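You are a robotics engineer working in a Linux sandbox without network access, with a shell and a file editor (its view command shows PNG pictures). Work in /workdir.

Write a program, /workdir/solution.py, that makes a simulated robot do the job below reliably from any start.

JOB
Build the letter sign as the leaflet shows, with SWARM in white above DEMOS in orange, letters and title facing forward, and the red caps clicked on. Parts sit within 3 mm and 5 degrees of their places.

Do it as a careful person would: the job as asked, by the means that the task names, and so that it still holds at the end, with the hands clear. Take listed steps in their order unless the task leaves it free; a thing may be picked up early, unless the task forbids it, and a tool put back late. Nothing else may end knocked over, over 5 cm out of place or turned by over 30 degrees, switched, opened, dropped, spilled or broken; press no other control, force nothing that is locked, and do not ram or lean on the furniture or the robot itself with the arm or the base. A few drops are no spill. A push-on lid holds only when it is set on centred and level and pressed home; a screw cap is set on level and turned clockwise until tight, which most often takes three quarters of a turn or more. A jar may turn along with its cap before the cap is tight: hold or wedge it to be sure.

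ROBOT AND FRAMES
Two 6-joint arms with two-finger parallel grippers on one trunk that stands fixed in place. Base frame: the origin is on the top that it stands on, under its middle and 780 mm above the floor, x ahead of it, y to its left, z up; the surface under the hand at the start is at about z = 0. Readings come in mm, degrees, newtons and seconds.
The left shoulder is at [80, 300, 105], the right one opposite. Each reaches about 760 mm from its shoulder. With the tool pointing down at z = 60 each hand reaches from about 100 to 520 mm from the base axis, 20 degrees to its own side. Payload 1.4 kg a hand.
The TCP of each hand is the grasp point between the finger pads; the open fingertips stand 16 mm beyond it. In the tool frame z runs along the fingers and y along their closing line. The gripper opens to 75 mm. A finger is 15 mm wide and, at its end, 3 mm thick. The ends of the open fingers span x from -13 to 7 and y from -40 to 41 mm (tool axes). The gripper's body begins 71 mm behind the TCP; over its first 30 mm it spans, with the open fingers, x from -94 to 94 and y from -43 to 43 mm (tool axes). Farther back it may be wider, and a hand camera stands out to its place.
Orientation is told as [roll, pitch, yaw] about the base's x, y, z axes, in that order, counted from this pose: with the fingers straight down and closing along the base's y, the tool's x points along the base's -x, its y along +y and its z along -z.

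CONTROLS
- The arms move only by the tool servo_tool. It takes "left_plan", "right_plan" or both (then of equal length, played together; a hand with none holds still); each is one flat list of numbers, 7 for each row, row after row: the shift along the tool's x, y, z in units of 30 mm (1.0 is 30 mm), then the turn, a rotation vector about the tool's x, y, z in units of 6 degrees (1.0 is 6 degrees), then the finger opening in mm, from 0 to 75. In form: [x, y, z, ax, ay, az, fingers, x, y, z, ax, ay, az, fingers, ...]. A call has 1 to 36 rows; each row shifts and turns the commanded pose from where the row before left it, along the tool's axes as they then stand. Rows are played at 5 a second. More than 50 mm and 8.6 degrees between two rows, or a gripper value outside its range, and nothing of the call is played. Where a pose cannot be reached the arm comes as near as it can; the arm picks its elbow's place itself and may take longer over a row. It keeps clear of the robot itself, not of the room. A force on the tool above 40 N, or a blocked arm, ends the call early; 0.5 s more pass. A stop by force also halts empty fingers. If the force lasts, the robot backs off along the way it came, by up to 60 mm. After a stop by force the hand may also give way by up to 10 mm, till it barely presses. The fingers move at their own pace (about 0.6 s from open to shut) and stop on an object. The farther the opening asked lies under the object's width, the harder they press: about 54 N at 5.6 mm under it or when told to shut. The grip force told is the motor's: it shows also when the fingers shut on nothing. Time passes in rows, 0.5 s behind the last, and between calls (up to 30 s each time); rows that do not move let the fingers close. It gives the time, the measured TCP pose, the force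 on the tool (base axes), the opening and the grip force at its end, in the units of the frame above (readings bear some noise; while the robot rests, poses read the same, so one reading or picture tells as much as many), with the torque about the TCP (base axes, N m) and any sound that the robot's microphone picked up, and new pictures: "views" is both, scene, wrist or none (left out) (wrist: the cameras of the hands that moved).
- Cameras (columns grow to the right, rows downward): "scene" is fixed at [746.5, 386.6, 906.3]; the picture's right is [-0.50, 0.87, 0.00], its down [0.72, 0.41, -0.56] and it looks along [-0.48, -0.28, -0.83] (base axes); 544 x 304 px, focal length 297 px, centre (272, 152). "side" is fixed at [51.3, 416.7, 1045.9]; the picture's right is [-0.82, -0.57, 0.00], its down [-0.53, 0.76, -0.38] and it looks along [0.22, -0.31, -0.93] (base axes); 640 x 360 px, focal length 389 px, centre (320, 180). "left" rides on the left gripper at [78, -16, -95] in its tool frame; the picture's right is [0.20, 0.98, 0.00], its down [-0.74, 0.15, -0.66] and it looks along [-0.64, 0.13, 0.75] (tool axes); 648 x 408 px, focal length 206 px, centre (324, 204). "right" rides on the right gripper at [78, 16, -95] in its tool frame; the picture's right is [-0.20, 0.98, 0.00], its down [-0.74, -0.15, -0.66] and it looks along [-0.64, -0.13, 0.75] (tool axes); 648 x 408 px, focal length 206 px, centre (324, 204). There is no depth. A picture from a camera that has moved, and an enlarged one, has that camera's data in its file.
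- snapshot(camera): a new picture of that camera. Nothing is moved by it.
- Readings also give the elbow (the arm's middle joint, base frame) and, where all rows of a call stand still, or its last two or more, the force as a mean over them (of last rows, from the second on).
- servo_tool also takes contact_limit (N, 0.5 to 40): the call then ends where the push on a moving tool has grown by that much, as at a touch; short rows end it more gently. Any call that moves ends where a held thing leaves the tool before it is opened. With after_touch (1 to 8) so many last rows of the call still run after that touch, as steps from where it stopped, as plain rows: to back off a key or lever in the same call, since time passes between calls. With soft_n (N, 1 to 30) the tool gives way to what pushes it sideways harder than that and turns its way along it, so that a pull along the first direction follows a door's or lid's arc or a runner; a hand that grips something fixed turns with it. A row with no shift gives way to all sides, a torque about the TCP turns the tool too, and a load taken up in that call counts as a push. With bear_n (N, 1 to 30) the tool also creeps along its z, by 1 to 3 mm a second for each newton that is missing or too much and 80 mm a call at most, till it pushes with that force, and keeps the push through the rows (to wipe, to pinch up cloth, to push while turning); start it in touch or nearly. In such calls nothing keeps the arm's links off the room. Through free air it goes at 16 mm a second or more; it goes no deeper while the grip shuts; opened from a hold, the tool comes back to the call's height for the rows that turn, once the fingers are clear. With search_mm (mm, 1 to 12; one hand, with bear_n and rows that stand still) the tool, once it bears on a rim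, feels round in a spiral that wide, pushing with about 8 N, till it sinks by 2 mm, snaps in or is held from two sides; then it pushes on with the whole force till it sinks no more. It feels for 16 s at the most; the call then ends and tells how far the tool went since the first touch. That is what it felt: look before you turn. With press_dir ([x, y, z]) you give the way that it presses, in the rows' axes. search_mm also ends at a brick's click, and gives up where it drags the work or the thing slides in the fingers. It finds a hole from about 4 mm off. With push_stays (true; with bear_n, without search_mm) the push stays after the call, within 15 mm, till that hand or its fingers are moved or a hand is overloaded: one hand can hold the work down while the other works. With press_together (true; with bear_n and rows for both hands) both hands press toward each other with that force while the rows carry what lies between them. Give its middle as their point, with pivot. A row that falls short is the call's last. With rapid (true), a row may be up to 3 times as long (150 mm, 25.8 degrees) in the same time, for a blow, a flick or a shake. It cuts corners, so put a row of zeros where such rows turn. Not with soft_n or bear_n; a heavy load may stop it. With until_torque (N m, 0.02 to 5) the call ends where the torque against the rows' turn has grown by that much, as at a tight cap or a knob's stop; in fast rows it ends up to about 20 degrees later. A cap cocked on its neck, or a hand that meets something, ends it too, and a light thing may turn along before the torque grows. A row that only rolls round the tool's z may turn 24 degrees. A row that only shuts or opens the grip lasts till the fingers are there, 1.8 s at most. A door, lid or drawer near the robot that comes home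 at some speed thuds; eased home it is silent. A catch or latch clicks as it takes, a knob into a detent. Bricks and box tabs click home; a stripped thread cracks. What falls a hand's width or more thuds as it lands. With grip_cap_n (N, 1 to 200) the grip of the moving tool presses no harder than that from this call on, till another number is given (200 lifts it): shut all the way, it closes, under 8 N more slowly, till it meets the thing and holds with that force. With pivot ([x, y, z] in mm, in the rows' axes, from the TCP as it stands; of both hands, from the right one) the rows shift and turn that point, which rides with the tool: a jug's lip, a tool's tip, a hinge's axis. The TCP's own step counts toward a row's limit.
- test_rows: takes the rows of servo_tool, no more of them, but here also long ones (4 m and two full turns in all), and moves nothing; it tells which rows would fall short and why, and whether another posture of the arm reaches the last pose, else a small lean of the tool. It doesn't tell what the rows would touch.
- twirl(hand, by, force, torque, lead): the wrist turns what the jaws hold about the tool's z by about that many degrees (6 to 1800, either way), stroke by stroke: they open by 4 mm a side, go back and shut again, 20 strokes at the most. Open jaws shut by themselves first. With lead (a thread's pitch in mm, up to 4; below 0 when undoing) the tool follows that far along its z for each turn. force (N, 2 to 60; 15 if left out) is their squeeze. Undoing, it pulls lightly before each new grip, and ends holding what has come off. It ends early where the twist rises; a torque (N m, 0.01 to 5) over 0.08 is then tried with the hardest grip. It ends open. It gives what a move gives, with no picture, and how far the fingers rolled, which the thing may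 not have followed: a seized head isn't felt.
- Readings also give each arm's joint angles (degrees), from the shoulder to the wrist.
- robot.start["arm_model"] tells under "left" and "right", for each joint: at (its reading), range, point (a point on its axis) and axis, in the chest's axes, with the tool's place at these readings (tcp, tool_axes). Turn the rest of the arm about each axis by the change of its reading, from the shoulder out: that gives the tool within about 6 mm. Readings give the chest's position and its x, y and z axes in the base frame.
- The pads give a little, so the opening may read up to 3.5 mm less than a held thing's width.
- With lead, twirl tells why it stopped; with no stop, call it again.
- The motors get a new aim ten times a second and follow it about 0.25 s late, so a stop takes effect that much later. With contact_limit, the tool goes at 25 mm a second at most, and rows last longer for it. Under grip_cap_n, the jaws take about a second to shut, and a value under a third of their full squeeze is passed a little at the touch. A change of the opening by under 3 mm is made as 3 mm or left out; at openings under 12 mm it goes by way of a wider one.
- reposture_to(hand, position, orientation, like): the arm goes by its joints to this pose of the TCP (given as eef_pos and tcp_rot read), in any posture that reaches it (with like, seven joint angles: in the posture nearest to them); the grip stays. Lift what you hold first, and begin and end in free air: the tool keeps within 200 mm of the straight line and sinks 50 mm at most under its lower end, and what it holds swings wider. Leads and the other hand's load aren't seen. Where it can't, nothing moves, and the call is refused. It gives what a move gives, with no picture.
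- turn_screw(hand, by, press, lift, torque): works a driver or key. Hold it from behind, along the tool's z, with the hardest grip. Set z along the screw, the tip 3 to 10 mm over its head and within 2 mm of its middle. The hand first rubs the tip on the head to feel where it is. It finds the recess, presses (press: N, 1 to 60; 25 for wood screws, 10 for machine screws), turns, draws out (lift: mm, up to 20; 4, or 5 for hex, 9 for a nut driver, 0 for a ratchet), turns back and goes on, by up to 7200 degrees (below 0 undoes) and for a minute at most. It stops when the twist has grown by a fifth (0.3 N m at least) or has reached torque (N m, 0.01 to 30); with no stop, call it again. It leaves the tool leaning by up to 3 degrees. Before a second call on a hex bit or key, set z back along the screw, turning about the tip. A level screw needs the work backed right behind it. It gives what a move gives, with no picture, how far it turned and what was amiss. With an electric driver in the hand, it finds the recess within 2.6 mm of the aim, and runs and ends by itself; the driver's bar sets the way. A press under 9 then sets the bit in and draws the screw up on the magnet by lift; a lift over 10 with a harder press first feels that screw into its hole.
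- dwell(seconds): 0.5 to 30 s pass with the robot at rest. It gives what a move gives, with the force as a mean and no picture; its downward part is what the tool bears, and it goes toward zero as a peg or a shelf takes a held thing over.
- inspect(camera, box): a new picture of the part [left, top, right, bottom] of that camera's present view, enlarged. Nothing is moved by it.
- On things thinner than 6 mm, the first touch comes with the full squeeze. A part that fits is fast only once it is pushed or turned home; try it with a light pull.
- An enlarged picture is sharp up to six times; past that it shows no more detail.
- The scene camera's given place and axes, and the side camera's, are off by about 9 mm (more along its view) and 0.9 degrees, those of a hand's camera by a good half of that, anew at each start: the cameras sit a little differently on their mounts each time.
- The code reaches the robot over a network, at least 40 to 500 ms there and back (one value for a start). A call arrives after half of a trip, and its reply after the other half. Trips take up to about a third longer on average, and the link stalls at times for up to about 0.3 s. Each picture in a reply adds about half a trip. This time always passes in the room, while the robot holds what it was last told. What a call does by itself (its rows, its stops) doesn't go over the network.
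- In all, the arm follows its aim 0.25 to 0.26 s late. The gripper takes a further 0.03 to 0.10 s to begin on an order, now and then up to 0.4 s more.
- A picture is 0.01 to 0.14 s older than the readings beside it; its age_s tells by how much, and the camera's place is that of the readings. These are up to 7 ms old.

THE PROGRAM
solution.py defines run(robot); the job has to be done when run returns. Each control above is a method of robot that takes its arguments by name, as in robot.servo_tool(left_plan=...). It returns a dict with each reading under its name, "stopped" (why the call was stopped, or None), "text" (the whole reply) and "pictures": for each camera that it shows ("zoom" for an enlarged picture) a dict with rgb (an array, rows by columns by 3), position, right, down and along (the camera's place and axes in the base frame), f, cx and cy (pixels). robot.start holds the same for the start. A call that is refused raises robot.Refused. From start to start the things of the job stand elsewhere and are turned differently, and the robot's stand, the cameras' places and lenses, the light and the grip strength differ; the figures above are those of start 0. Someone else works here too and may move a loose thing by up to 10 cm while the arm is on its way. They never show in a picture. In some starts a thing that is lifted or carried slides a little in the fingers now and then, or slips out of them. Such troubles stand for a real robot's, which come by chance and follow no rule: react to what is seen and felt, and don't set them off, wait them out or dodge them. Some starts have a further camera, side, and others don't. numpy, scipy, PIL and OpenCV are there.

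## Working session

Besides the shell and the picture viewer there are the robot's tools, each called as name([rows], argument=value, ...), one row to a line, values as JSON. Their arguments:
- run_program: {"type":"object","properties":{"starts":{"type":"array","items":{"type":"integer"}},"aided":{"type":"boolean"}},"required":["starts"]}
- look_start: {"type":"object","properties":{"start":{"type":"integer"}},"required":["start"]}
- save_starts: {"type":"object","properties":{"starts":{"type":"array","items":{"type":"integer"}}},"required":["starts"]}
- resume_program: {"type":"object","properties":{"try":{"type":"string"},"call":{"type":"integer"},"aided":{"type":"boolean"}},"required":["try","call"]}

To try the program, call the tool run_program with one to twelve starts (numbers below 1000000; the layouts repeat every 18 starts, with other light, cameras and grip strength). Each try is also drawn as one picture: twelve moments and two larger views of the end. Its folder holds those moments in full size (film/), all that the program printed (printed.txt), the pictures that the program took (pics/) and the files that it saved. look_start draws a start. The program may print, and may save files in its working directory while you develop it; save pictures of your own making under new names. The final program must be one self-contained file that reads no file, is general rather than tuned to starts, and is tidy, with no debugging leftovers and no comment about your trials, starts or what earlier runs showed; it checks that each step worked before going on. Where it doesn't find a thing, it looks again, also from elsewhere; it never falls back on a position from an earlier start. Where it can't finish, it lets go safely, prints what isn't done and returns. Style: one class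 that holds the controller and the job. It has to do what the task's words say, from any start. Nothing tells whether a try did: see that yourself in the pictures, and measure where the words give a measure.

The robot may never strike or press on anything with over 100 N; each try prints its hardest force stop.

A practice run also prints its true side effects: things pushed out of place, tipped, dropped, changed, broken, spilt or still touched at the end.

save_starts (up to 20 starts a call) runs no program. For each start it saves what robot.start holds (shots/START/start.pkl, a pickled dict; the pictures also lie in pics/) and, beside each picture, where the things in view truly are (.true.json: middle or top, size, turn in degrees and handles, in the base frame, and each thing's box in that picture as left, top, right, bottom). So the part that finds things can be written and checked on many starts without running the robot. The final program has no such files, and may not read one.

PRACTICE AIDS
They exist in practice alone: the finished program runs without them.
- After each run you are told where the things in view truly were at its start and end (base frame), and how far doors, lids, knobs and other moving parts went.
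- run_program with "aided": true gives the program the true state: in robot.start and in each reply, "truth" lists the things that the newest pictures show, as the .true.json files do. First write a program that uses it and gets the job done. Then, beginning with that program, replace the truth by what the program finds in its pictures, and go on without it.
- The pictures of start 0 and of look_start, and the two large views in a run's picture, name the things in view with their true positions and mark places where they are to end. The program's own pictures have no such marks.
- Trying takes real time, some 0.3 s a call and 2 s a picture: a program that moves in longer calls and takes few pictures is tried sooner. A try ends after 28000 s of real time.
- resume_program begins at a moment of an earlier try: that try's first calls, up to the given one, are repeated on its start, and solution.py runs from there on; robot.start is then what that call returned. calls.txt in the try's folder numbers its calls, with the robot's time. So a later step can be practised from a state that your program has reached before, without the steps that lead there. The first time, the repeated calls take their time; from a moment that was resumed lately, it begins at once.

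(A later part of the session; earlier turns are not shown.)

View /workdir/v/a.png

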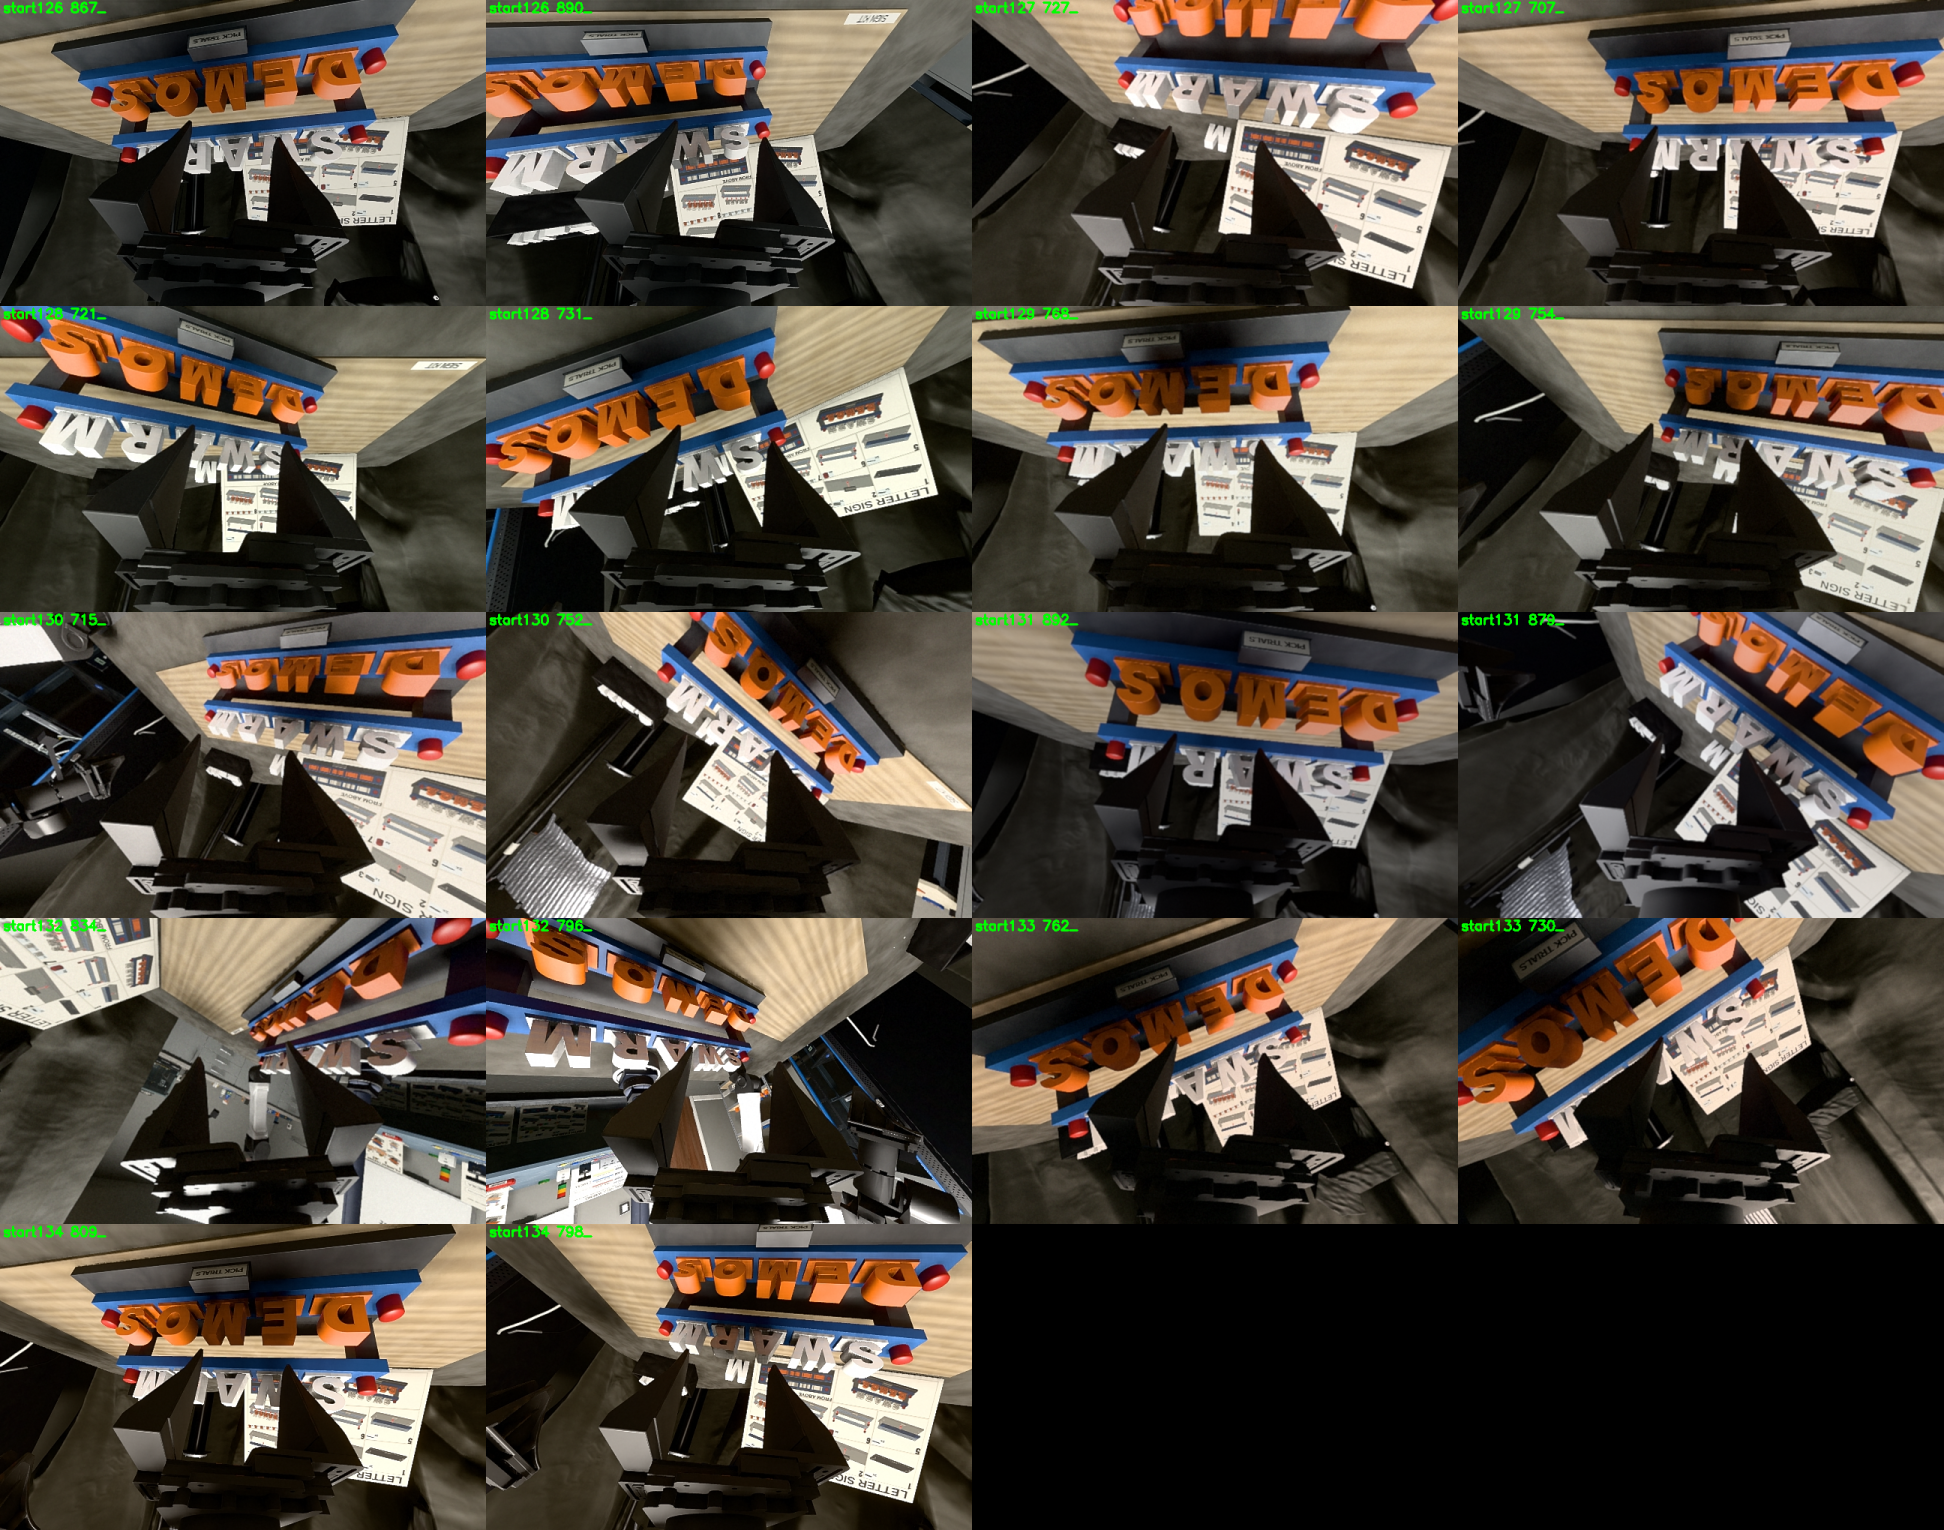

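```bash
cd /workdir && md5sum solution.py dev/sol.py && ls runs/047_start133 && ls runs/047_start133/pics | tail -20 && ls runs/047_start133/film && cat runs/047_start133/printed.txt | tail -20 && cat dev/mo.py
```

```text
b152147b83877f6626fba4bb233eed8f  solution.py
b152147b83877f6626fba4bb233eed8f  dev/sol.py
calls.txt
film
film.png
pics
printed.txt
solution.py
751_zoom.json
751_zoom.png
753_zoom.json
753_zoom.png
754_zoom.json
754_zoom.png
755_zoom.json
755_zoom.png
757_zoom.json
757_zoom.png
758_zoom.json
758_zoom.png
759_zoom.json
759_zoom.png
762_zoom.json
762_zoom.png
763_zoom.json
763_zoom.png
764_zoom.json
764_zoom.png
00_0s.png
01_37s.png
02_64s.png
03_139s.png
04_176s.png
05_265s.png
06_332s.png
07_455s.png
08_563s.png
09_775s.png
10_907s.png
11_1015s.png
The sign is built.
import sys,cv2,numpy as np,glob
# mo.py rundir cols scale names...
d=glob.glob(f'/workdir/runs/{sys.argv[1]}*')[0];cols=int(sys.argv[2]);sc=float(sys.argv[3]);ims=[]
for n in sys.argv[4:]:
    im=cv2.imread(f'{d}/o{int(n):03d}.jpg') if n.isdigit() else cv2.imread(glob.glob(f'{d}/{n}')[0])
    if im is None: im=np.zeros((408,648,3),'u1')
    im=cv2.resize(im,(int(648*sc),int(408*sc)),interpolation=cv2.INTER_AREA);cv2.putText(im,n[-14:],(4,14),0,.5,(0,0,255),1);ims.append(im)
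while len(ims)%cols: ims.append(ims[0]*0)
cv2.imwrite('/workdir/v/a.png',np.vstack([np.hstack(ims[i:i+cols]) for i in range(0,len(ims),cols)]))
```

```bash
cd /workdir && python3 - <<'E'
import cv2,glob,numpy as np
fs=sorted(glob.glob('runs/047_start133/pics/*.png'))[-16:]
ims=[]
for f in fs:
    im=cv2.resize(cv2.imread(f),(480,302),interpolation=cv2.INTER_AREA);cv2.putText(im,f[-12:],(4,14),0,.5,(0,0,255),1);ims.append(im)
cv2.imwrite('v/a.png',np.vstack([np.hstack(ims[i:i+4]) for i in range(0,16,4)]))
E
```

```text
(no output)
```

View /workdir/v/a.png

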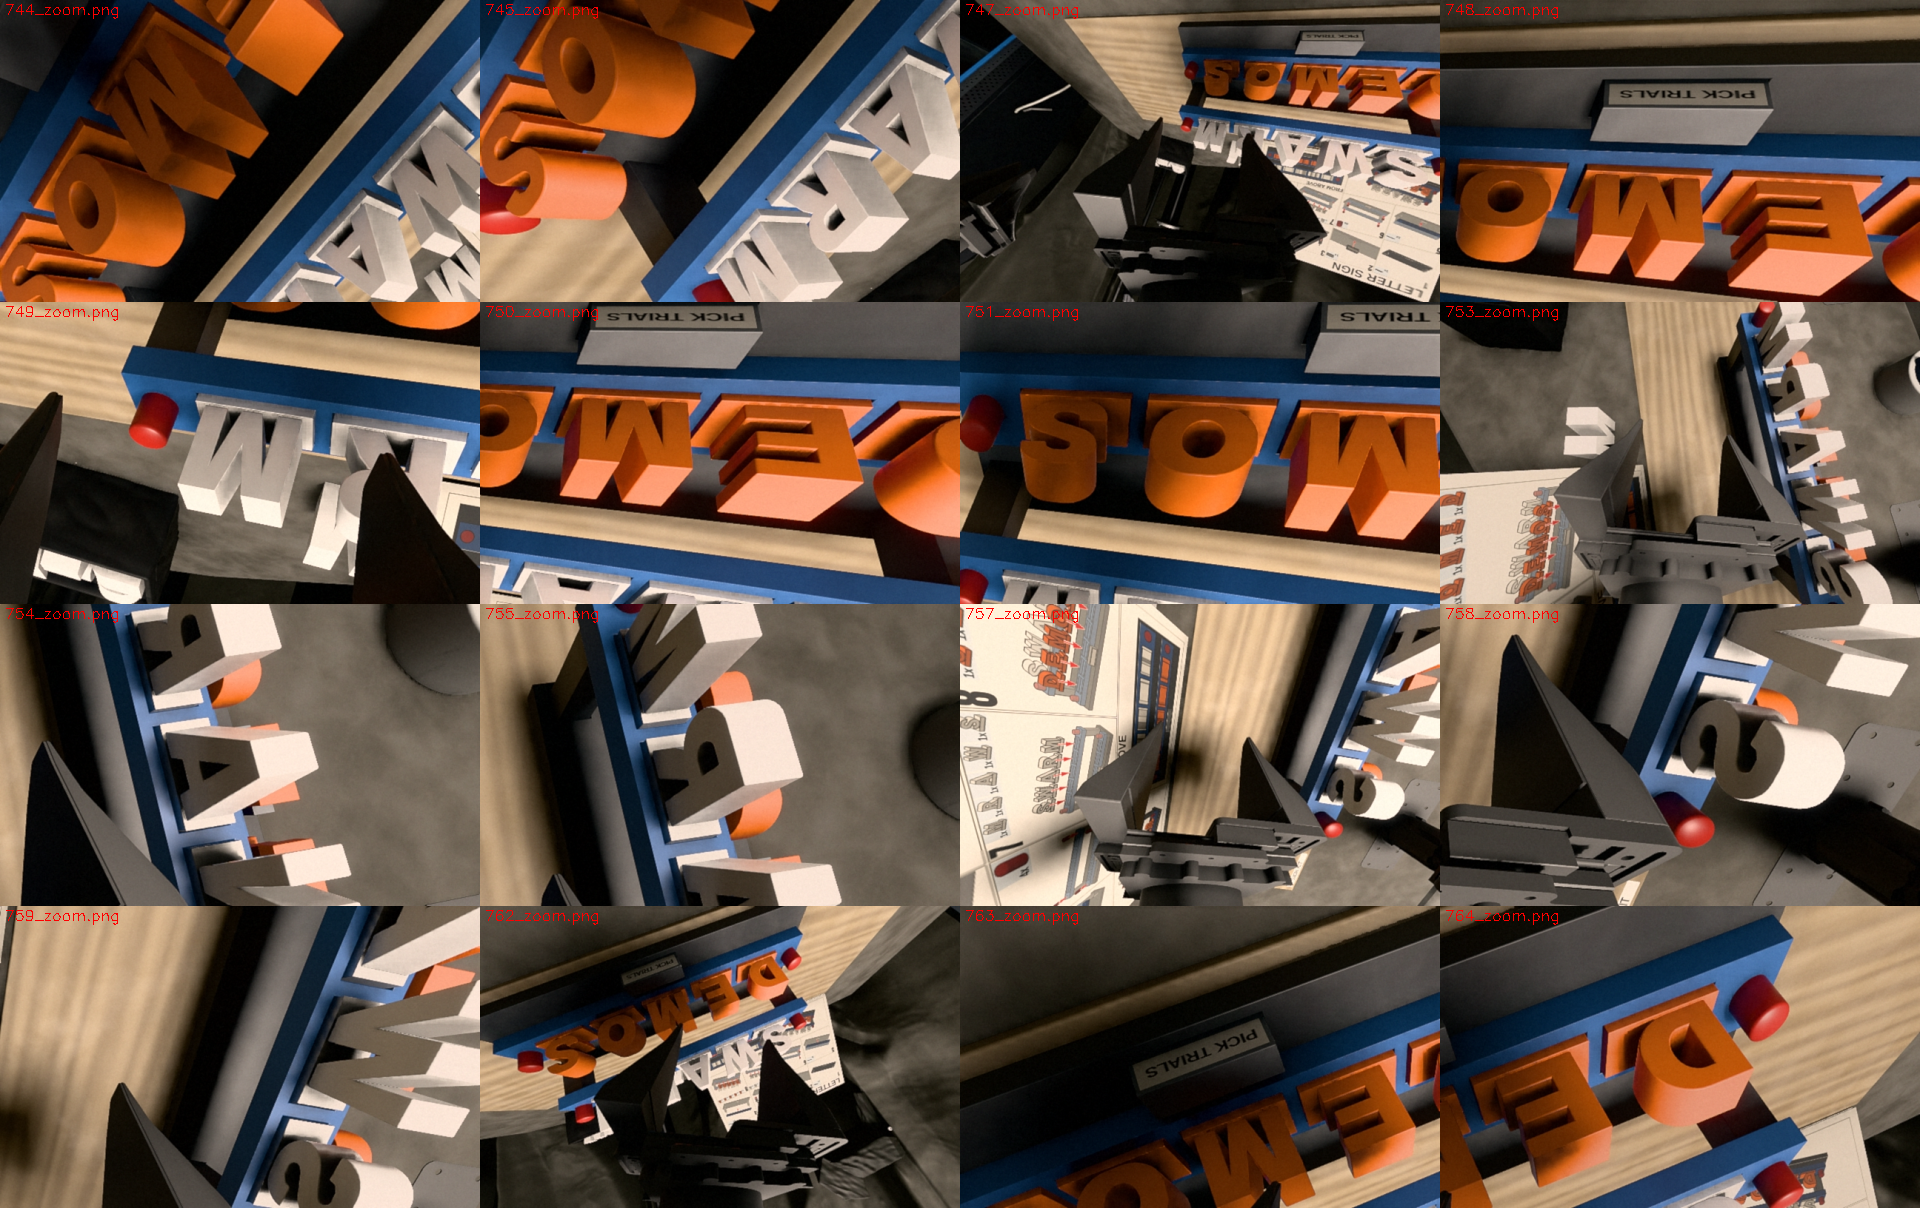

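run_program(starts=[135,136,137,138,139,140,141,142,143])

```text
start 135: the program ran to its end; ended at 1023 s after 700 calls; force stops 0; side effects: none; picture: runs/048_start135/film.png
truly, at the start (base frame, mm): sign base middle [208.0, 73.0, 26.0], turned 98.0 degrees; title block middle [385.0, -256.0, 20.0], turned -8.0 degrees; letter rail middle [394.0, 82.0, 14.0], turned -90.0 degrees; letter rail middle [463.0, 82.0, 14.0], turned -90.0 degrees; square riser middle [457.0, -168.0, 55.0], turned -90.0 degrees; square riser middle [457.0, -243.0, 55.0], turned -90.0 degrees; sign letter s middle [262.0, -247.0, 32.0], turned 64.0 degrees; sign letter w middle [254.0, 298.0, 32.0], turned -155.0 degrees; sign letter a middle [333.0, 34.0, 32.0], turned -121.0 degrees; sign letter r middle [251.0, 353.0, 32.0], turned 14.0 degrees; sign letter m middle [402.0, 412.0, 32.0], turned -61.0 degrees; sign letter d middle [317.0, 327.0, 32.0], turned -90.0 degrees; sign letter e middle [214.0, -215.0, 32.0], turned 88.0 degrees; sign letter m middle [344.0, 145.0, 32.0], turned 78.0 degrees; sign letter o middle [359.0, -151.0, 32.0], turned -42.0 degrees; sign letter s middle [382.0, 327.0, 32.0], turned -90.0 degrees
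truly, at the end (base frame, mm): sign base middle [207.0, 73.0, 26.0], turned 98.0 degrees; title block middle [256.0, 81.0, 27.0], turned 99.0 degrees; letter rail middle [225.0, 76.0, 29.0], turned -82.0 degrees; letter rail middle [165.0, 67.0, 86.0], turned -82.0 degrees; square riser middle [144.0, 227.0, 56.0], turned -82.0 degrees; square riser middle [191.0, -92.0, 58.0], turned 8.0 degrees; sign letter s middle [180.0, -48.0, 112.0], turned 98.0 degrees; sign letter w middle [171.0, 9.0, 112.0], turned 98.0 degrees; sign letter a middle [163.0, 67.0, 112.0], turned 99.0 degrees; sign letter r middle [154.0, 125.0, 111.0], turned 99.0 degrees; sign letter m middle [146.0, 182.0, 111.0], turned -82.0 degrees; sign letter d middle [240.0, -39.0, 56.0], turned 98.0 degrees; sign letter e middle [231.0, 18.0, 56.0], turned 98.0 degrees; sign letter m middle [223.0, 76.0, 55.0], turned -82.0 degrees; sign letter o middle [214.0, 133.0, 55.0], turned 98.0 degrees; sign letter s middle [206.0, 191.0, 54.0], turned 98.0 degrees
The sign is built.

start 136: the program ran to its end; ended at 1444 s after 849 calls; force stops 0; side effects: none; picture: runs/048_start136/film.png
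truly, at the start (base frame, mm): sign base middle [281.0, -18.0, 28.0], turned -90.0 degrees; title block middle [247.0, -263.0, 20.0], turned -90.0 degrees; letter rail middle [394.0, -18.0, 14.0], turned -90.0 degrees; letter rail middle [463.0, -18.0, 14.0], turned -90.0 degrees; square riser middle [457.0, -268.0, 55.0], turned -90.0 degrees; square riser middle [457.0, -343.0, 55.0], turned -90.0 degrees; sign letter s middle [330.0, -246.0, 32.0], turned 56.0 degrees; sign letter w middle [325.0, 245.0, 32.0], turned -78.0 degrees; sign letter a middle [396.0, -286.0, 32.0], turned 7.0 degrees; sign letter r middle [259.0, 245.0, 32.0], turned -131.0 degrees; sign letter m middle [382.0, 312.0, 32.0], turned -90.0 degrees; sign letter d middle [324.0, 193.0, 32.0], turned 179.0 degrees; sign letter e middle [201.0, -341.0, 30.0], turned -43.0 degrees; sign letter m middle [298.0, 311.0, 32.0], turned 133.0 degrees; sign letter o middle [317.0, -348.0, 32.0], turned -90.0 degrees; sign letter s middle [406.0, 247.0, 32.0], turned -87.0 degrees
truly, at the end (base frame, mm): sign base middle [281.0, -18.0, 28.0], turned -90.0 degrees; title block middle [231.0, -18.0, 26.0], turned -90.0 degrees; letter rail middle [320.0, -18.0, 90.0], turned -90.0 degrees; letter rail middle [263.0, -18.0, 30.0], turned -90.0 degrees; square riser middle [319.0, -179.0, 61.0], turned -90.0 degrees; square riser middle [319.0, 143.0, 61.0], turned 0.0 degrees; sign letter s middle [320.0, 98.0, 116.0], turned -90.0 degrees; sign letter w middle [320.0, 40.0, 116.0], turned -90.0 degrees; sign letter a middle [320.0, -18.0, 116.0], turned 90.0 degrees; sign letter r middle [319.0, -77.0, 116.0], turned -90.0 degrees; sign letter m middle [320.0, -134.0, 116.0], turned -90.0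 degrees; sign letter d middle [263.0, 99.0, 56.0], turned -90.0 degrees; sign letter m middle [263.0, -17.0, 56.0], turned 90.0 degrees; sign letter o middle [263.0, -76.0, 56.0], turned -90.0 degrees; sign letter s middle [263.0, -134.0, 56.0], turned -90.0 degrees; locking cap middle [263.0, -179.0, 48.0], turned -124.0 degrees
Trying again: the cap is not where it was
The sign is built.

start 137: the program ran to its end; ended at 1147 s after 838 calls; force stops 0; side effects: none; picture: runs/048_start137/film.png
truly, at the start (base frame, mm): sign base middle [231.0, 32.0, 28.0], turned -90.0 degrees; title block middle [142.0, -260.0, 7.0], turned 91.0 degrees; letter rail middle [344.0, 32.0, 14.0], turned -90.0 degrees; letter rail middle [413.0, 32.0, 14.0], turned -90.0 degrees; square riser middle [407.0, -218.0, 55.0], turned -90.0 degrees; square riser middle [407.0, -293.0, 55.0], turned -90.0 degrees; sign letter s middle [280.0, -241.0, 32.0], turned -135.0 degrees; sign letter w middle [267.0, 362.0, 32.0], turned -90.0 degrees; sign letter a middle [332.0, -218.0, 32.0], turned -90.0 degrees; sign letter r middle [188.0, 292.0, 32.0], turned -1.0 degrees; sign letter m middle [332.0, 362.0, 32.0], turned -90.0 degrees; sign letter d middle [384.0, 299.0, 32.0], turned -117.0 degrees; sign letter e middle [199.0, -226.0, 32.0], turned -88.0 degrees; sign letter m middle [202.0, 362.0, 32.0], turned -90.0 degrees; sign letter o middle [342.0, -299.0, 32.0], turned -124.0 degrees; sign letter s middle [283.0, 271.0, 32.0], turned -147.0 degrees
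truly, at the end (base frame, mm): sign base middle [231.0, 32.0, 28.0], turned -90.0 degrees; title block middle [181.0, 32.0, 26.0], turned -90.0 degrees; letter rail middle [269.0, 32.0, 90.0], turned -90.0 degrees; letter rail middle [213.0, 32.0, 30.0], turned -90.0 degrees; square riser middle [269.0, -129.0, 61.0], turned -90.0 degrees; square riser middle [269.0, 193.0, 61.0], turned -90.0 degrees; sign letter s middle [269.0, 148.0, 116.0], turned -90.0 degrees; sign letter w middle [269.0, 91.0, 116.0], turned -90.0 degrees; sign letter a middle [269.0, 32.0, 116.0], turned -90.0 degrees; sign letter r middle [269.0, -25.0, 116.0], turned -90.0 degrees; sign letter m middle [269.0, -83.0, 116.0], turned -90.0 degrees; sign letter d middle [213.0, 148.0, 56.0], turned -90.0 degrees; sign letter e middle [213.0, 90.0, 56.0], turned -90.0 degrees; sign letter m middle [213.0, 32.0, 56.0], turned -90.0 degrees; sign letter o middle [213.0, -26.0, 56.0], turned -90.0 degrees; sign letter s middle [213.0, -85.0, 56.0], turned -90.0 degrees
Trying again: no grasp on the title leads to its seat
Trying again: no grasp on the title leads to its seat
Trying again: the title slipped out of the fingers
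Trying again: the title is not where it was
Trying again: the title is not where it was
Trying again: the title is not where it was
The sign is built.

start 138: the program ran to its end; ended at 1127 s after 836 calls; force stops 0; side effects: none; picture: runs/048_start138/film.png
truly, at the start (base frame, mm): sign base middle [281.0, -18.0, 28.0], turned -90.0 degrees; title block middle [229.0, -256.0, 20.0], turned -123.0 degrees; letter rail middle [394.0, -18.0, 14.0], turned -90.0 degrees; letter rail middle [457.0, -26.0, 14.0], turned 87.0 degrees; square riser middle [457.0, -268.0, 55.0], turned -90.0 degrees; square riser middle [457.0, -343.0, 55.0], turned -90.0 degrees; sign letter s middle [375.0, -335.0, 32.0], turned 89.0 degrees; sign letter w middle [317.0, 312.0, 32.0], turned -90.0 degrees; sign letter a middle [419.0, -289.0, 32.0], turned 90.0 degrees; sign letter r middle [167.0, 302.0, 12.0], turned -91.0 degrees; sign letter m middle [387.0, 238.0, 32.0], turned -8.0 degrees; sign letter d middle [317.0, 227.0, 32.0], turned -90.0 degrees; sign letter e middle [322.0, -244.0, 32.0], turned -18.0 degrees; sign letter m middle [252.0, 312.0, 32.0], turned -90.0 degrees; sign letter o middle [222.0, -345.0, 32.0], turned -156.0 degrees; sign letter s middle [277.0, 210.0, 32.0], turned -88.0 degrees
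truly, at the end (base frame, mm): sign base middle [281.0, -18.0, 28.0], turned -90.0 degrees; title block middle [231.0, -18.0, 26.0], turned -90.0 degrees; letter rail middle [319.0, -19.0, 90.0], turned -90.0 degrees; letter rail middle [263.0, -18.0, 30.0], turned 90.0 degrees; square riser middle [319.0, -179.0, 61.0], turned -90.0 degrees; square riser middle [319.0, 143.0, 61.0], turned 0.0 degrees; sign letter s middle [319.0, 97.0, 116.0], turned -90.0 degrees; sign letter w middle [319.0, 39.0, 116.0], turned -90.0 degrees; sign letter a middle [319.0, -19.0, 116.0], turned 90.0 degrees; sign letter r middle [319.0, -77.0, 116.0], turned -90.0 degrees; sign letter m middle [319.0, -135.0, 116.0], turned -89.0 degrees; sign letter d middle [264.0, 98.0, 56.0], turned -90.0 degrees; sign letter e middle [264.0, 40.0, 56.0], turned -90.0 degrees; sign letter m middle [264.0, -19.0, 56.0], turned -90.0 degrees; sign letter o middle [263.0, -77.0, 56.0], turned -90.0 degrees; sign letter s middle [263.0, -134.0, 56.0], turned -89.0 degrees
Trying again: the fingers met something beside the white R
The sign is built.

start 139: the program ran to its end; ended at 940 s after 735 calls; force stops 0; side effects: none; picture: runs/048_start139/film.png
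truly, at the start (base frame, mm): sign base middle [281.0, -18.0, 28.0], turned -90.0 degrees; title block middle [314.0, -245.0, 20.0], turned -130.0 degrees; letter rail middle [394.0, -18.0, 14.0], turned -90.0 degrees; letter rail middle [463.0, -18.0, 14.0], turned -90.0 degrees; square riser middle [457.0, -268.0, 55.0], turned -90.0 degrees; square riser middle [457.0, -343.0, 55.0], turned -90.0 degrees; sign letter s middle [316.0, -317.0, 32.0], turned 93.0 degrees; sign letter w middle [464.0, 202.0, 32.0], turned 74.0 degrees; sign letter a middle [382.0, -268.0, 32.0], turned -90.0 degrees; sign letter r middle [215.0, 222.0, 32.0], turned 114.0 degrees; sign letter m middle [382.0, 312.0, 32.0], turned -90.0 degrees; sign letter d middle [317.0, 227.0, 32.0], turned -90.0 degrees; sign letter e middle [377.0, -350.0, 32.0], turned 122.0 degrees; sign letter m middle [292.0, 306.0, 32.0], turned -93.0 degrees; sign letter o middle [168.0, -266.0, 12.0], turned 98.0 degrees; sign letter s middle [380.0, 245.0, 32.0], turned 6.0 degrees
truly, at the end (base frame, mm): sign base middle [281.0, -18.0, 28.0], turned -90.0 degrees; title block middle [231.0, -18.0, 26.0], turned -90.0 degrees; letter rail middle [319.0, -18.0, 90.0], turned -90.0 degrees; letter rail middle [263.0, -17.0, 30.0], turned -90.0 degrees; square riser middle [319.0, 143.0, 61.0], turned -90.0 degrees; square riser middle [319.0, -179.0, 61.0], turned -180.0 degrees; sign letter s middle [319.0, 98.0, 116.0], turned -90.0 degrees; sign letter w middle [318.0, 40.0, 116.0], turned 90.0 degrees; sign letter a middle [319.0, -18.0, 116.0], turned -90.0 degrees; sign letter r middle [319.0, -76.0, 116.0], turned -90.0 degrees; sign letter m middle [319.0, -133.0, 116.0], turned -89.0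 degrees; sign letter d middle [263.0, 99.0, 56.0], turned -90.0 degrees; sign letter e middle [263.0, 41.0, 56.0], turned -90.0 degrees; sign letter m middle [263.0, -17.0, 56.0], turned 90.0 degrees; sign letter o middle [263.0, -76.0, 56.0], turned 90.0 degrees; sign letter s middle [263.0, -133.0, 56.0], turned -90.0 degrees
The sign is built.

start 140: the program ran to its end; ended at 970 s after 811 calls; force stops 0; side effects: none; picture: runs/048_start140/film.png
truly, at the start (base frame, mm): sign base middle [281.0, 82.0, 28.0], turned -90.0 degrees; title block middle [422.0, -143.0, 20.0], turned 89.0 degrees; letter rail middle [394.0, 82.0, 14.0], turned -90.0 degrees; letter rail middle [463.0, 82.0, 14.0], turned -90.0 degrees; square riser middle [457.0, -168.0, 55.0], turned -90.0 degrees; square riser middle [457.0, -243.0, 55.0], turned -90.0 degrees; sign letter s middle [355.0, -139.0, 32.0], turned 69.0 degrees; sign letter w middle [317.0, 412.0, 32.0], turned -90.0 degrees; sign letter a middle [369.0, -205.0, 32.0], turned 150.0 degrees; sign letter r middle [254.0, 347.0, 32.0], turned -165.0 degrees; sign letter m middle [376.0, 389.0, 32.0], turned 75.0 degrees; sign letter d middle [317.0, 327.0, 32.0], turned -90.0 degrees; sign letter e middle [247.0, -125.0, 32.0], turned 5.0 degrees; sign letter m middle [252.0, 412.0, 32.0], turned -90.0 degrees; sign letter o middle [249.0, -185.0, 32.0], turned 25.0 degrees; sign letter s middle [374.0, 317.0, 32.0], turned 155.0 degrees
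truly, at the end (base frame, mm): sign base middle [281.0, 82.0, 28.0], turned -90.0 degrees; title block middle [231.0, 82.0, 26.0], turned -90.0 degrees; letter rail middle [319.0, 82.0, 90.0], turned -90.0 degrees; letter rail middle [263.0, 82.0, 30.0], turned -90.0 degrees; square riser middle [319.0, 243.0, 61.0], turned 90.0 degrees; square riser middle [319.0, -79.0, 61.0], turned -90.0 degrees; sign letter s middle [319.0, 198.0, 116.0], turned -90.0 degrees; sign letter w middle [320.0, 140.0, 116.0], turned -90.0 degrees; sign letter a middle [319.0, 82.0, 116.0], turned -90.0 degrees; sign letter r middle [319.0, 24.0, 116.0], turned -90.0 degrees; sign letter m middle [318.0, -34.0, 116.0], turned -90.0 degrees; sign letter d middle [263.0, 198.0, 56.0], turned -90.0 degrees; sign letter e middle [262.0, 140.0, 56.0], turned -90.0 degrees; sign letter m middle [262.0, 82.0, 56.0], turned 90.0 degrees; sign letter o middle [262.0, 23.0, 56.0], turned 90.0 degrees; sign letter s middle [262.0, -34.0, 56.0], turned -90.0 degrees
Trying again: the cap is not where it was
The sign is built.

start 141: the program ran to its end; ended at 876 s after 711 calls; force stops 0; side effects: none; picture: runs/048_start141/film.png
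truly, at the start (base frame, mm): sign base middle [205.0, -16.0, 28.0], turned -107.0 degrees; title block middle [230.0, -281.0, 20.0], turned -68.0 degrees; letter rail middle [394.0, -18.0, 14.0], turned -90.0 degrees; letter rail middle [463.0, -18.0, 14.0], turned -90.0 degrees; square riser middle [457.0, -268.0, 55.0], turned -90.0 degrees; square riser middle [457.0, -343.0, 55.0], turned -90.0 degrees; sign letter s middle [320.0, -282.0, 32.0], turned 150.0 degrees; sign letter w middle [317.0, 312.0, 32.0], turned -90.0 degrees; sign letter a middle [398.0, -298.0, 32.0], turned -64.0 degrees; sign letter r middle [227.0, 230.0, 32.0], turned 26.0 degrees; sign letter m middle [382.0, 312.0, 32.0], turned -90.0 degrees; sign letter d middle [317.0, 227.0, 32.0], turned -90.0 degrees; sign letter e middle [252.0, -353.0, 32.0], turned -90.0 degrees; sign letter m middle [235.0, 298.0, 32.0], turned -91.0 degrees; sign letter o middle [317.0, -348.0, 32.0], turned -90.0 degrees; sign letter s middle [382.0, 227.0, 32.0], turned -90.0 degrees
truly, at the end (base frame, mm): sign base middle [204.0, -16.0, 28.0], turned -107.0 degrees; title block middle [157.0, -2.0, 23.0], turned -107.0 degrees; letter rail middle [236.0, -27.0, 92.0], turned -107.0 degrees; letter rail middle [187.0, -10.0, 29.0], turned -106.0 degrees; square riser middle [284.0, 127.0, 65.0], turned -17.0 degrees; square riser middle [193.0, -181.0, 60.0], turned 163.0 degrees; sign letter s middle [267.0, 83.0, 119.0], turned -107.0 degrees; sign letter w middle [251.0, 28.0, 118.0], turned -106.0 degrees; sign letter a middle [235.0, -28.0, 117.0], turned 73.0 degrees; sign letter r middle [218.0, -83.0, 116.0], turned -107.0 degrees; sign letter m middle [202.0, -138.0, 115.0], turned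 -106.0 degrees; sign letter d middle [218.0, 101.0, 56.0], turned -106.0 degrees; sign letter e middle [201.0, 45.0, 55.0], turned -106.0 degrees; sign letter m middle [185.0, -10.0, 54.0], turned -106.0 degrees; sign letter o middle [169.0, -66.0, 53.0], turned -106.0 degrees; sign letter s middle [152.0, -122.0, 52.0], turned -106.0 degrees
The sign is built.

start 142: the program ran to its end; ended at 1259 s after 812 calls; force stops 0; side effects: none; picture: runs/048_start142/film.png
truly, at the start (base frame, mm): sign base middle [281.0, 182.0, 28.0], turned -90.0 degrees; title block middle [224.0, -34.0, 20.0], turned 177.0 degrees; letter rail middle [383.0, 212.0, 14.0], turned 89.0 degrees; letter rail middle [447.0, 164.0, 14.0], turned 89.0 degrees; square riser middle [457.0, -68.0, 55.0], turned -90.0 degrees; square riser middle [457.0, -143.0, 55.0], turned -90.0 degrees; sign letter s middle [312.0, -63.0, 32.0], turned -90.0 degrees; sign letter w middle [337.0, 513.0, 32.0], turned -74.0 degrees; sign letter a middle [372.0, -95.0, 32.0], turned -15.0 degrees; sign letter r middle [254.0, 406.0, 32.0], turned 166.0 degrees; sign letter m middle [382.0, 512.0, 32.0], turned -90.0 degrees; sign letter d middle [317.0, 427.0, 32.0], turned -90.0 degrees; sign letter e middle [346.0, -153.0, 32.0], turned -78.0 degrees; sign letter m middle [224.0, 495.0, 32.0], turned 140.0 degrees; sign letter o middle [255.0, -96.0, 32.0], turned 6.0 degrees; sign letter s middle [382.0, 427.0, 32.0], turned -90.0 degrees
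truly, at the end (base frame, mm): sign base middle [281.0, 182.0, 28.0], turned -90.0 degrees; title block middle [231.0, 182.0, 26.0], turned -90.0 degrees; letter rail middle [319.0, 181.0, 90.0], turned 90.0 degrees; letter rail middle [263.0, 182.0, 30.0], turned -90.0 degrees; square riser middle [319.0, 343.0, 61.0], turned -90.0 degrees; square riser middle [319.0, 21.0, 61.0], turned -90.0 degrees; sign letter s middle [319.0, 298.0, 116.0], turned -90.0 degrees; sign letter w middle [319.0, 239.0, 116.0], turned -90.0 degrees; sign letter a middle [319.0, 182.0, 116.0], turned -90.0 degrees; sign letter r middle [319.0, 124.0, 116.0], turned -90.0 degrees; sign letter m middle [318.0, 65.0, 116.0], turned -90.0 degrees; sign letter d middle [263.0, 298.0, 56.0], turned -89.0 degrees; sign letter e middle [263.0, 240.0, 56.0], turned -90.0 degrees; sign letter m middle [263.0, 182.0, 56.0], turned 90.0 degrees; sign letter o middle [263.0, 124.0, 56.0], turned 90.0 degrees; sign letter s middle [263.0, 66.0, 56.0], turned -90.0 degrees
Trying again: the cap slipped out of the fingers
Trying again: the fingers met something beside the cap
Trying again: the white M has slid in the fingers
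The sign is built.

start 143: the program ran to its end; ended at 807 s after 681 calls; force stops 0; side effects: none; picture: runs/048_start143/film.png
truly, at the start (base frame, mm): sign base middle [281.0, 32.0, 28.0], turned -90.0 degrees; title block middle [243.0, -238.0, 20.0], turned -39.0 degrees; letter rail middle [394.0, 32.0, 14.0], turned -90.0 degrees; letter rail middle [463.0, 32.0, 14.0], turned -90.0 degrees; square riser middle [457.0, -218.0, 55.0], turned -90.0 degrees; square riser middle [457.0, -293.0, 55.0], turned -90.0 degrees; sign letter s middle [338.0, -216.0, 32.0], turned 176.0 degrees; sign letter w middle [317.0, 362.0, 32.0], turned -90.0 degrees; sign letter a middle [433.0, -177.0, 32.0], turned -2.0 degrees; sign letter r middle [254.0, 253.0, 32.0], turned -6.0 degrees; sign letter m middle [382.0, 362.0, 32.0], turned -90.0 degrees; sign letter d middle [317.0, 277.0, 32.0], turned -90.0 degrees; sign letter e middle [252.0, -303.0, 32.0], turned -90.0 degrees; sign letter m middle [202.0, 361.0, 30.0], turned 13.0 degrees; sign letter o middle [317.0, -298.0, 32.0], turned -90.0 degrees; sign letter s middle [382.0, 277.0, 32.0], turned -90.0 degrees
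truly, at the end (base frame, mm): sign base middle [281.0, 32.0, 28.0], turned -90.0 degrees; title block middle [231.0, 32.0, 26.0], turned -90.0 degrees; letter rail middle [319.0, 32.0, 90.0], turned -90.0 degrees; letter rail middle [263.0, 32.0, 30.0], turned -90.0 degrees; square riser middle [319.0, -129.0, 61.0], turned 0.0 degrees; square riser middle [319.0, 193.0, 61.0], turned -90.0 degrees; sign letter s middle [319.0, 147.0, 116.0], turned -90.0 degrees; sign letter w middle [319.0, 90.0, 116.0], turned -90.0 degrees; sign letter a middle [319.0, 31.0, 116.0], turned 90.0 degrees; sign letter r middle [319.0, -26.0, 116.0], turned -90.0 degrees; sign letter m middle [320.0, -84.0, 116.0], turned -90.0 degrees; sign letter d middle [263.0, 148.0, 56.0], turned -90.0 degrees; sign letter e middle [263.0, 90.0, 56.0], turned -90.0 degrees; sign letter m middle [263.0, 31.0, 56.0], turned 90.0 degrees; sign letter o middle [262.0, -27.0, 56.0], turned -90.0 degrees; sign letter s middle [263.0, -84.0, 56.0], turned -90.0 degrees
The sign is built.
```

```bash
cd /workdir && md5sum solution.py dev/sol.py runs/048_start135/solution.py && cat dev/fin.py && python3 dev/fin.py $(ls runs | grep ^048_)
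```

```text
b152147b83877f6626fba4bb233eed8f  solution.py
b152147b83877f6626fba4bb233eed8f  dev/sol.py
b152147b83877f6626fba4bb233eed8f  runs/048_start135/solution.py
import sys,glob,json,cv2,numpy as np
# for each run: the two late wide views that show the most red and the most orange
tiles=[]
for run in sys.argv[1:]:
    fs=sorted(glob.glob(f'/workdir/runs/{run}/pics/*zoom*.png'),key=lambda f:int(f.split('/')[-1].split('_')[0]))[-60:]
    c=[]
    for f in fs:
        if json.load(open(f[:-4]+'.json'))['f']>230: continue
        im=cv2.imread(f);b,g,r=[im[...,i].astype(float)+10 for i in range(3)]
        red=((r/g>2.6)&(abs(np.log(g/b))<0.35)&(r>70)).astype('u1');n,_,st,_=cv2.connectedComponentsWithStats(red)
        big=np.sort(st[1:,4])[::-1][:4];c.append((np.log1p(big[big>12]).sum(),f,im))
    c=sorted(c[-9:],key=lambda x:-x[0])[:2]
    for _,f,im in c:
        im=im.copy();cv2.putText(im,run[4:]+' '+f.split('/')[-1][:4],(4,16),0,.6,(0,255,0),2);tiles.append(cv2.resize(im,(486,306),interpolation=cv2.INTER_AREA))
while len(tiles)%4: tiles.append(tiles[0]*0)
cv2.imwrite('/workdir/v/a.png',np.vstack([np.hstack(tiles[i:i+4]) for i in range(0,len(tiles),4)]))
```

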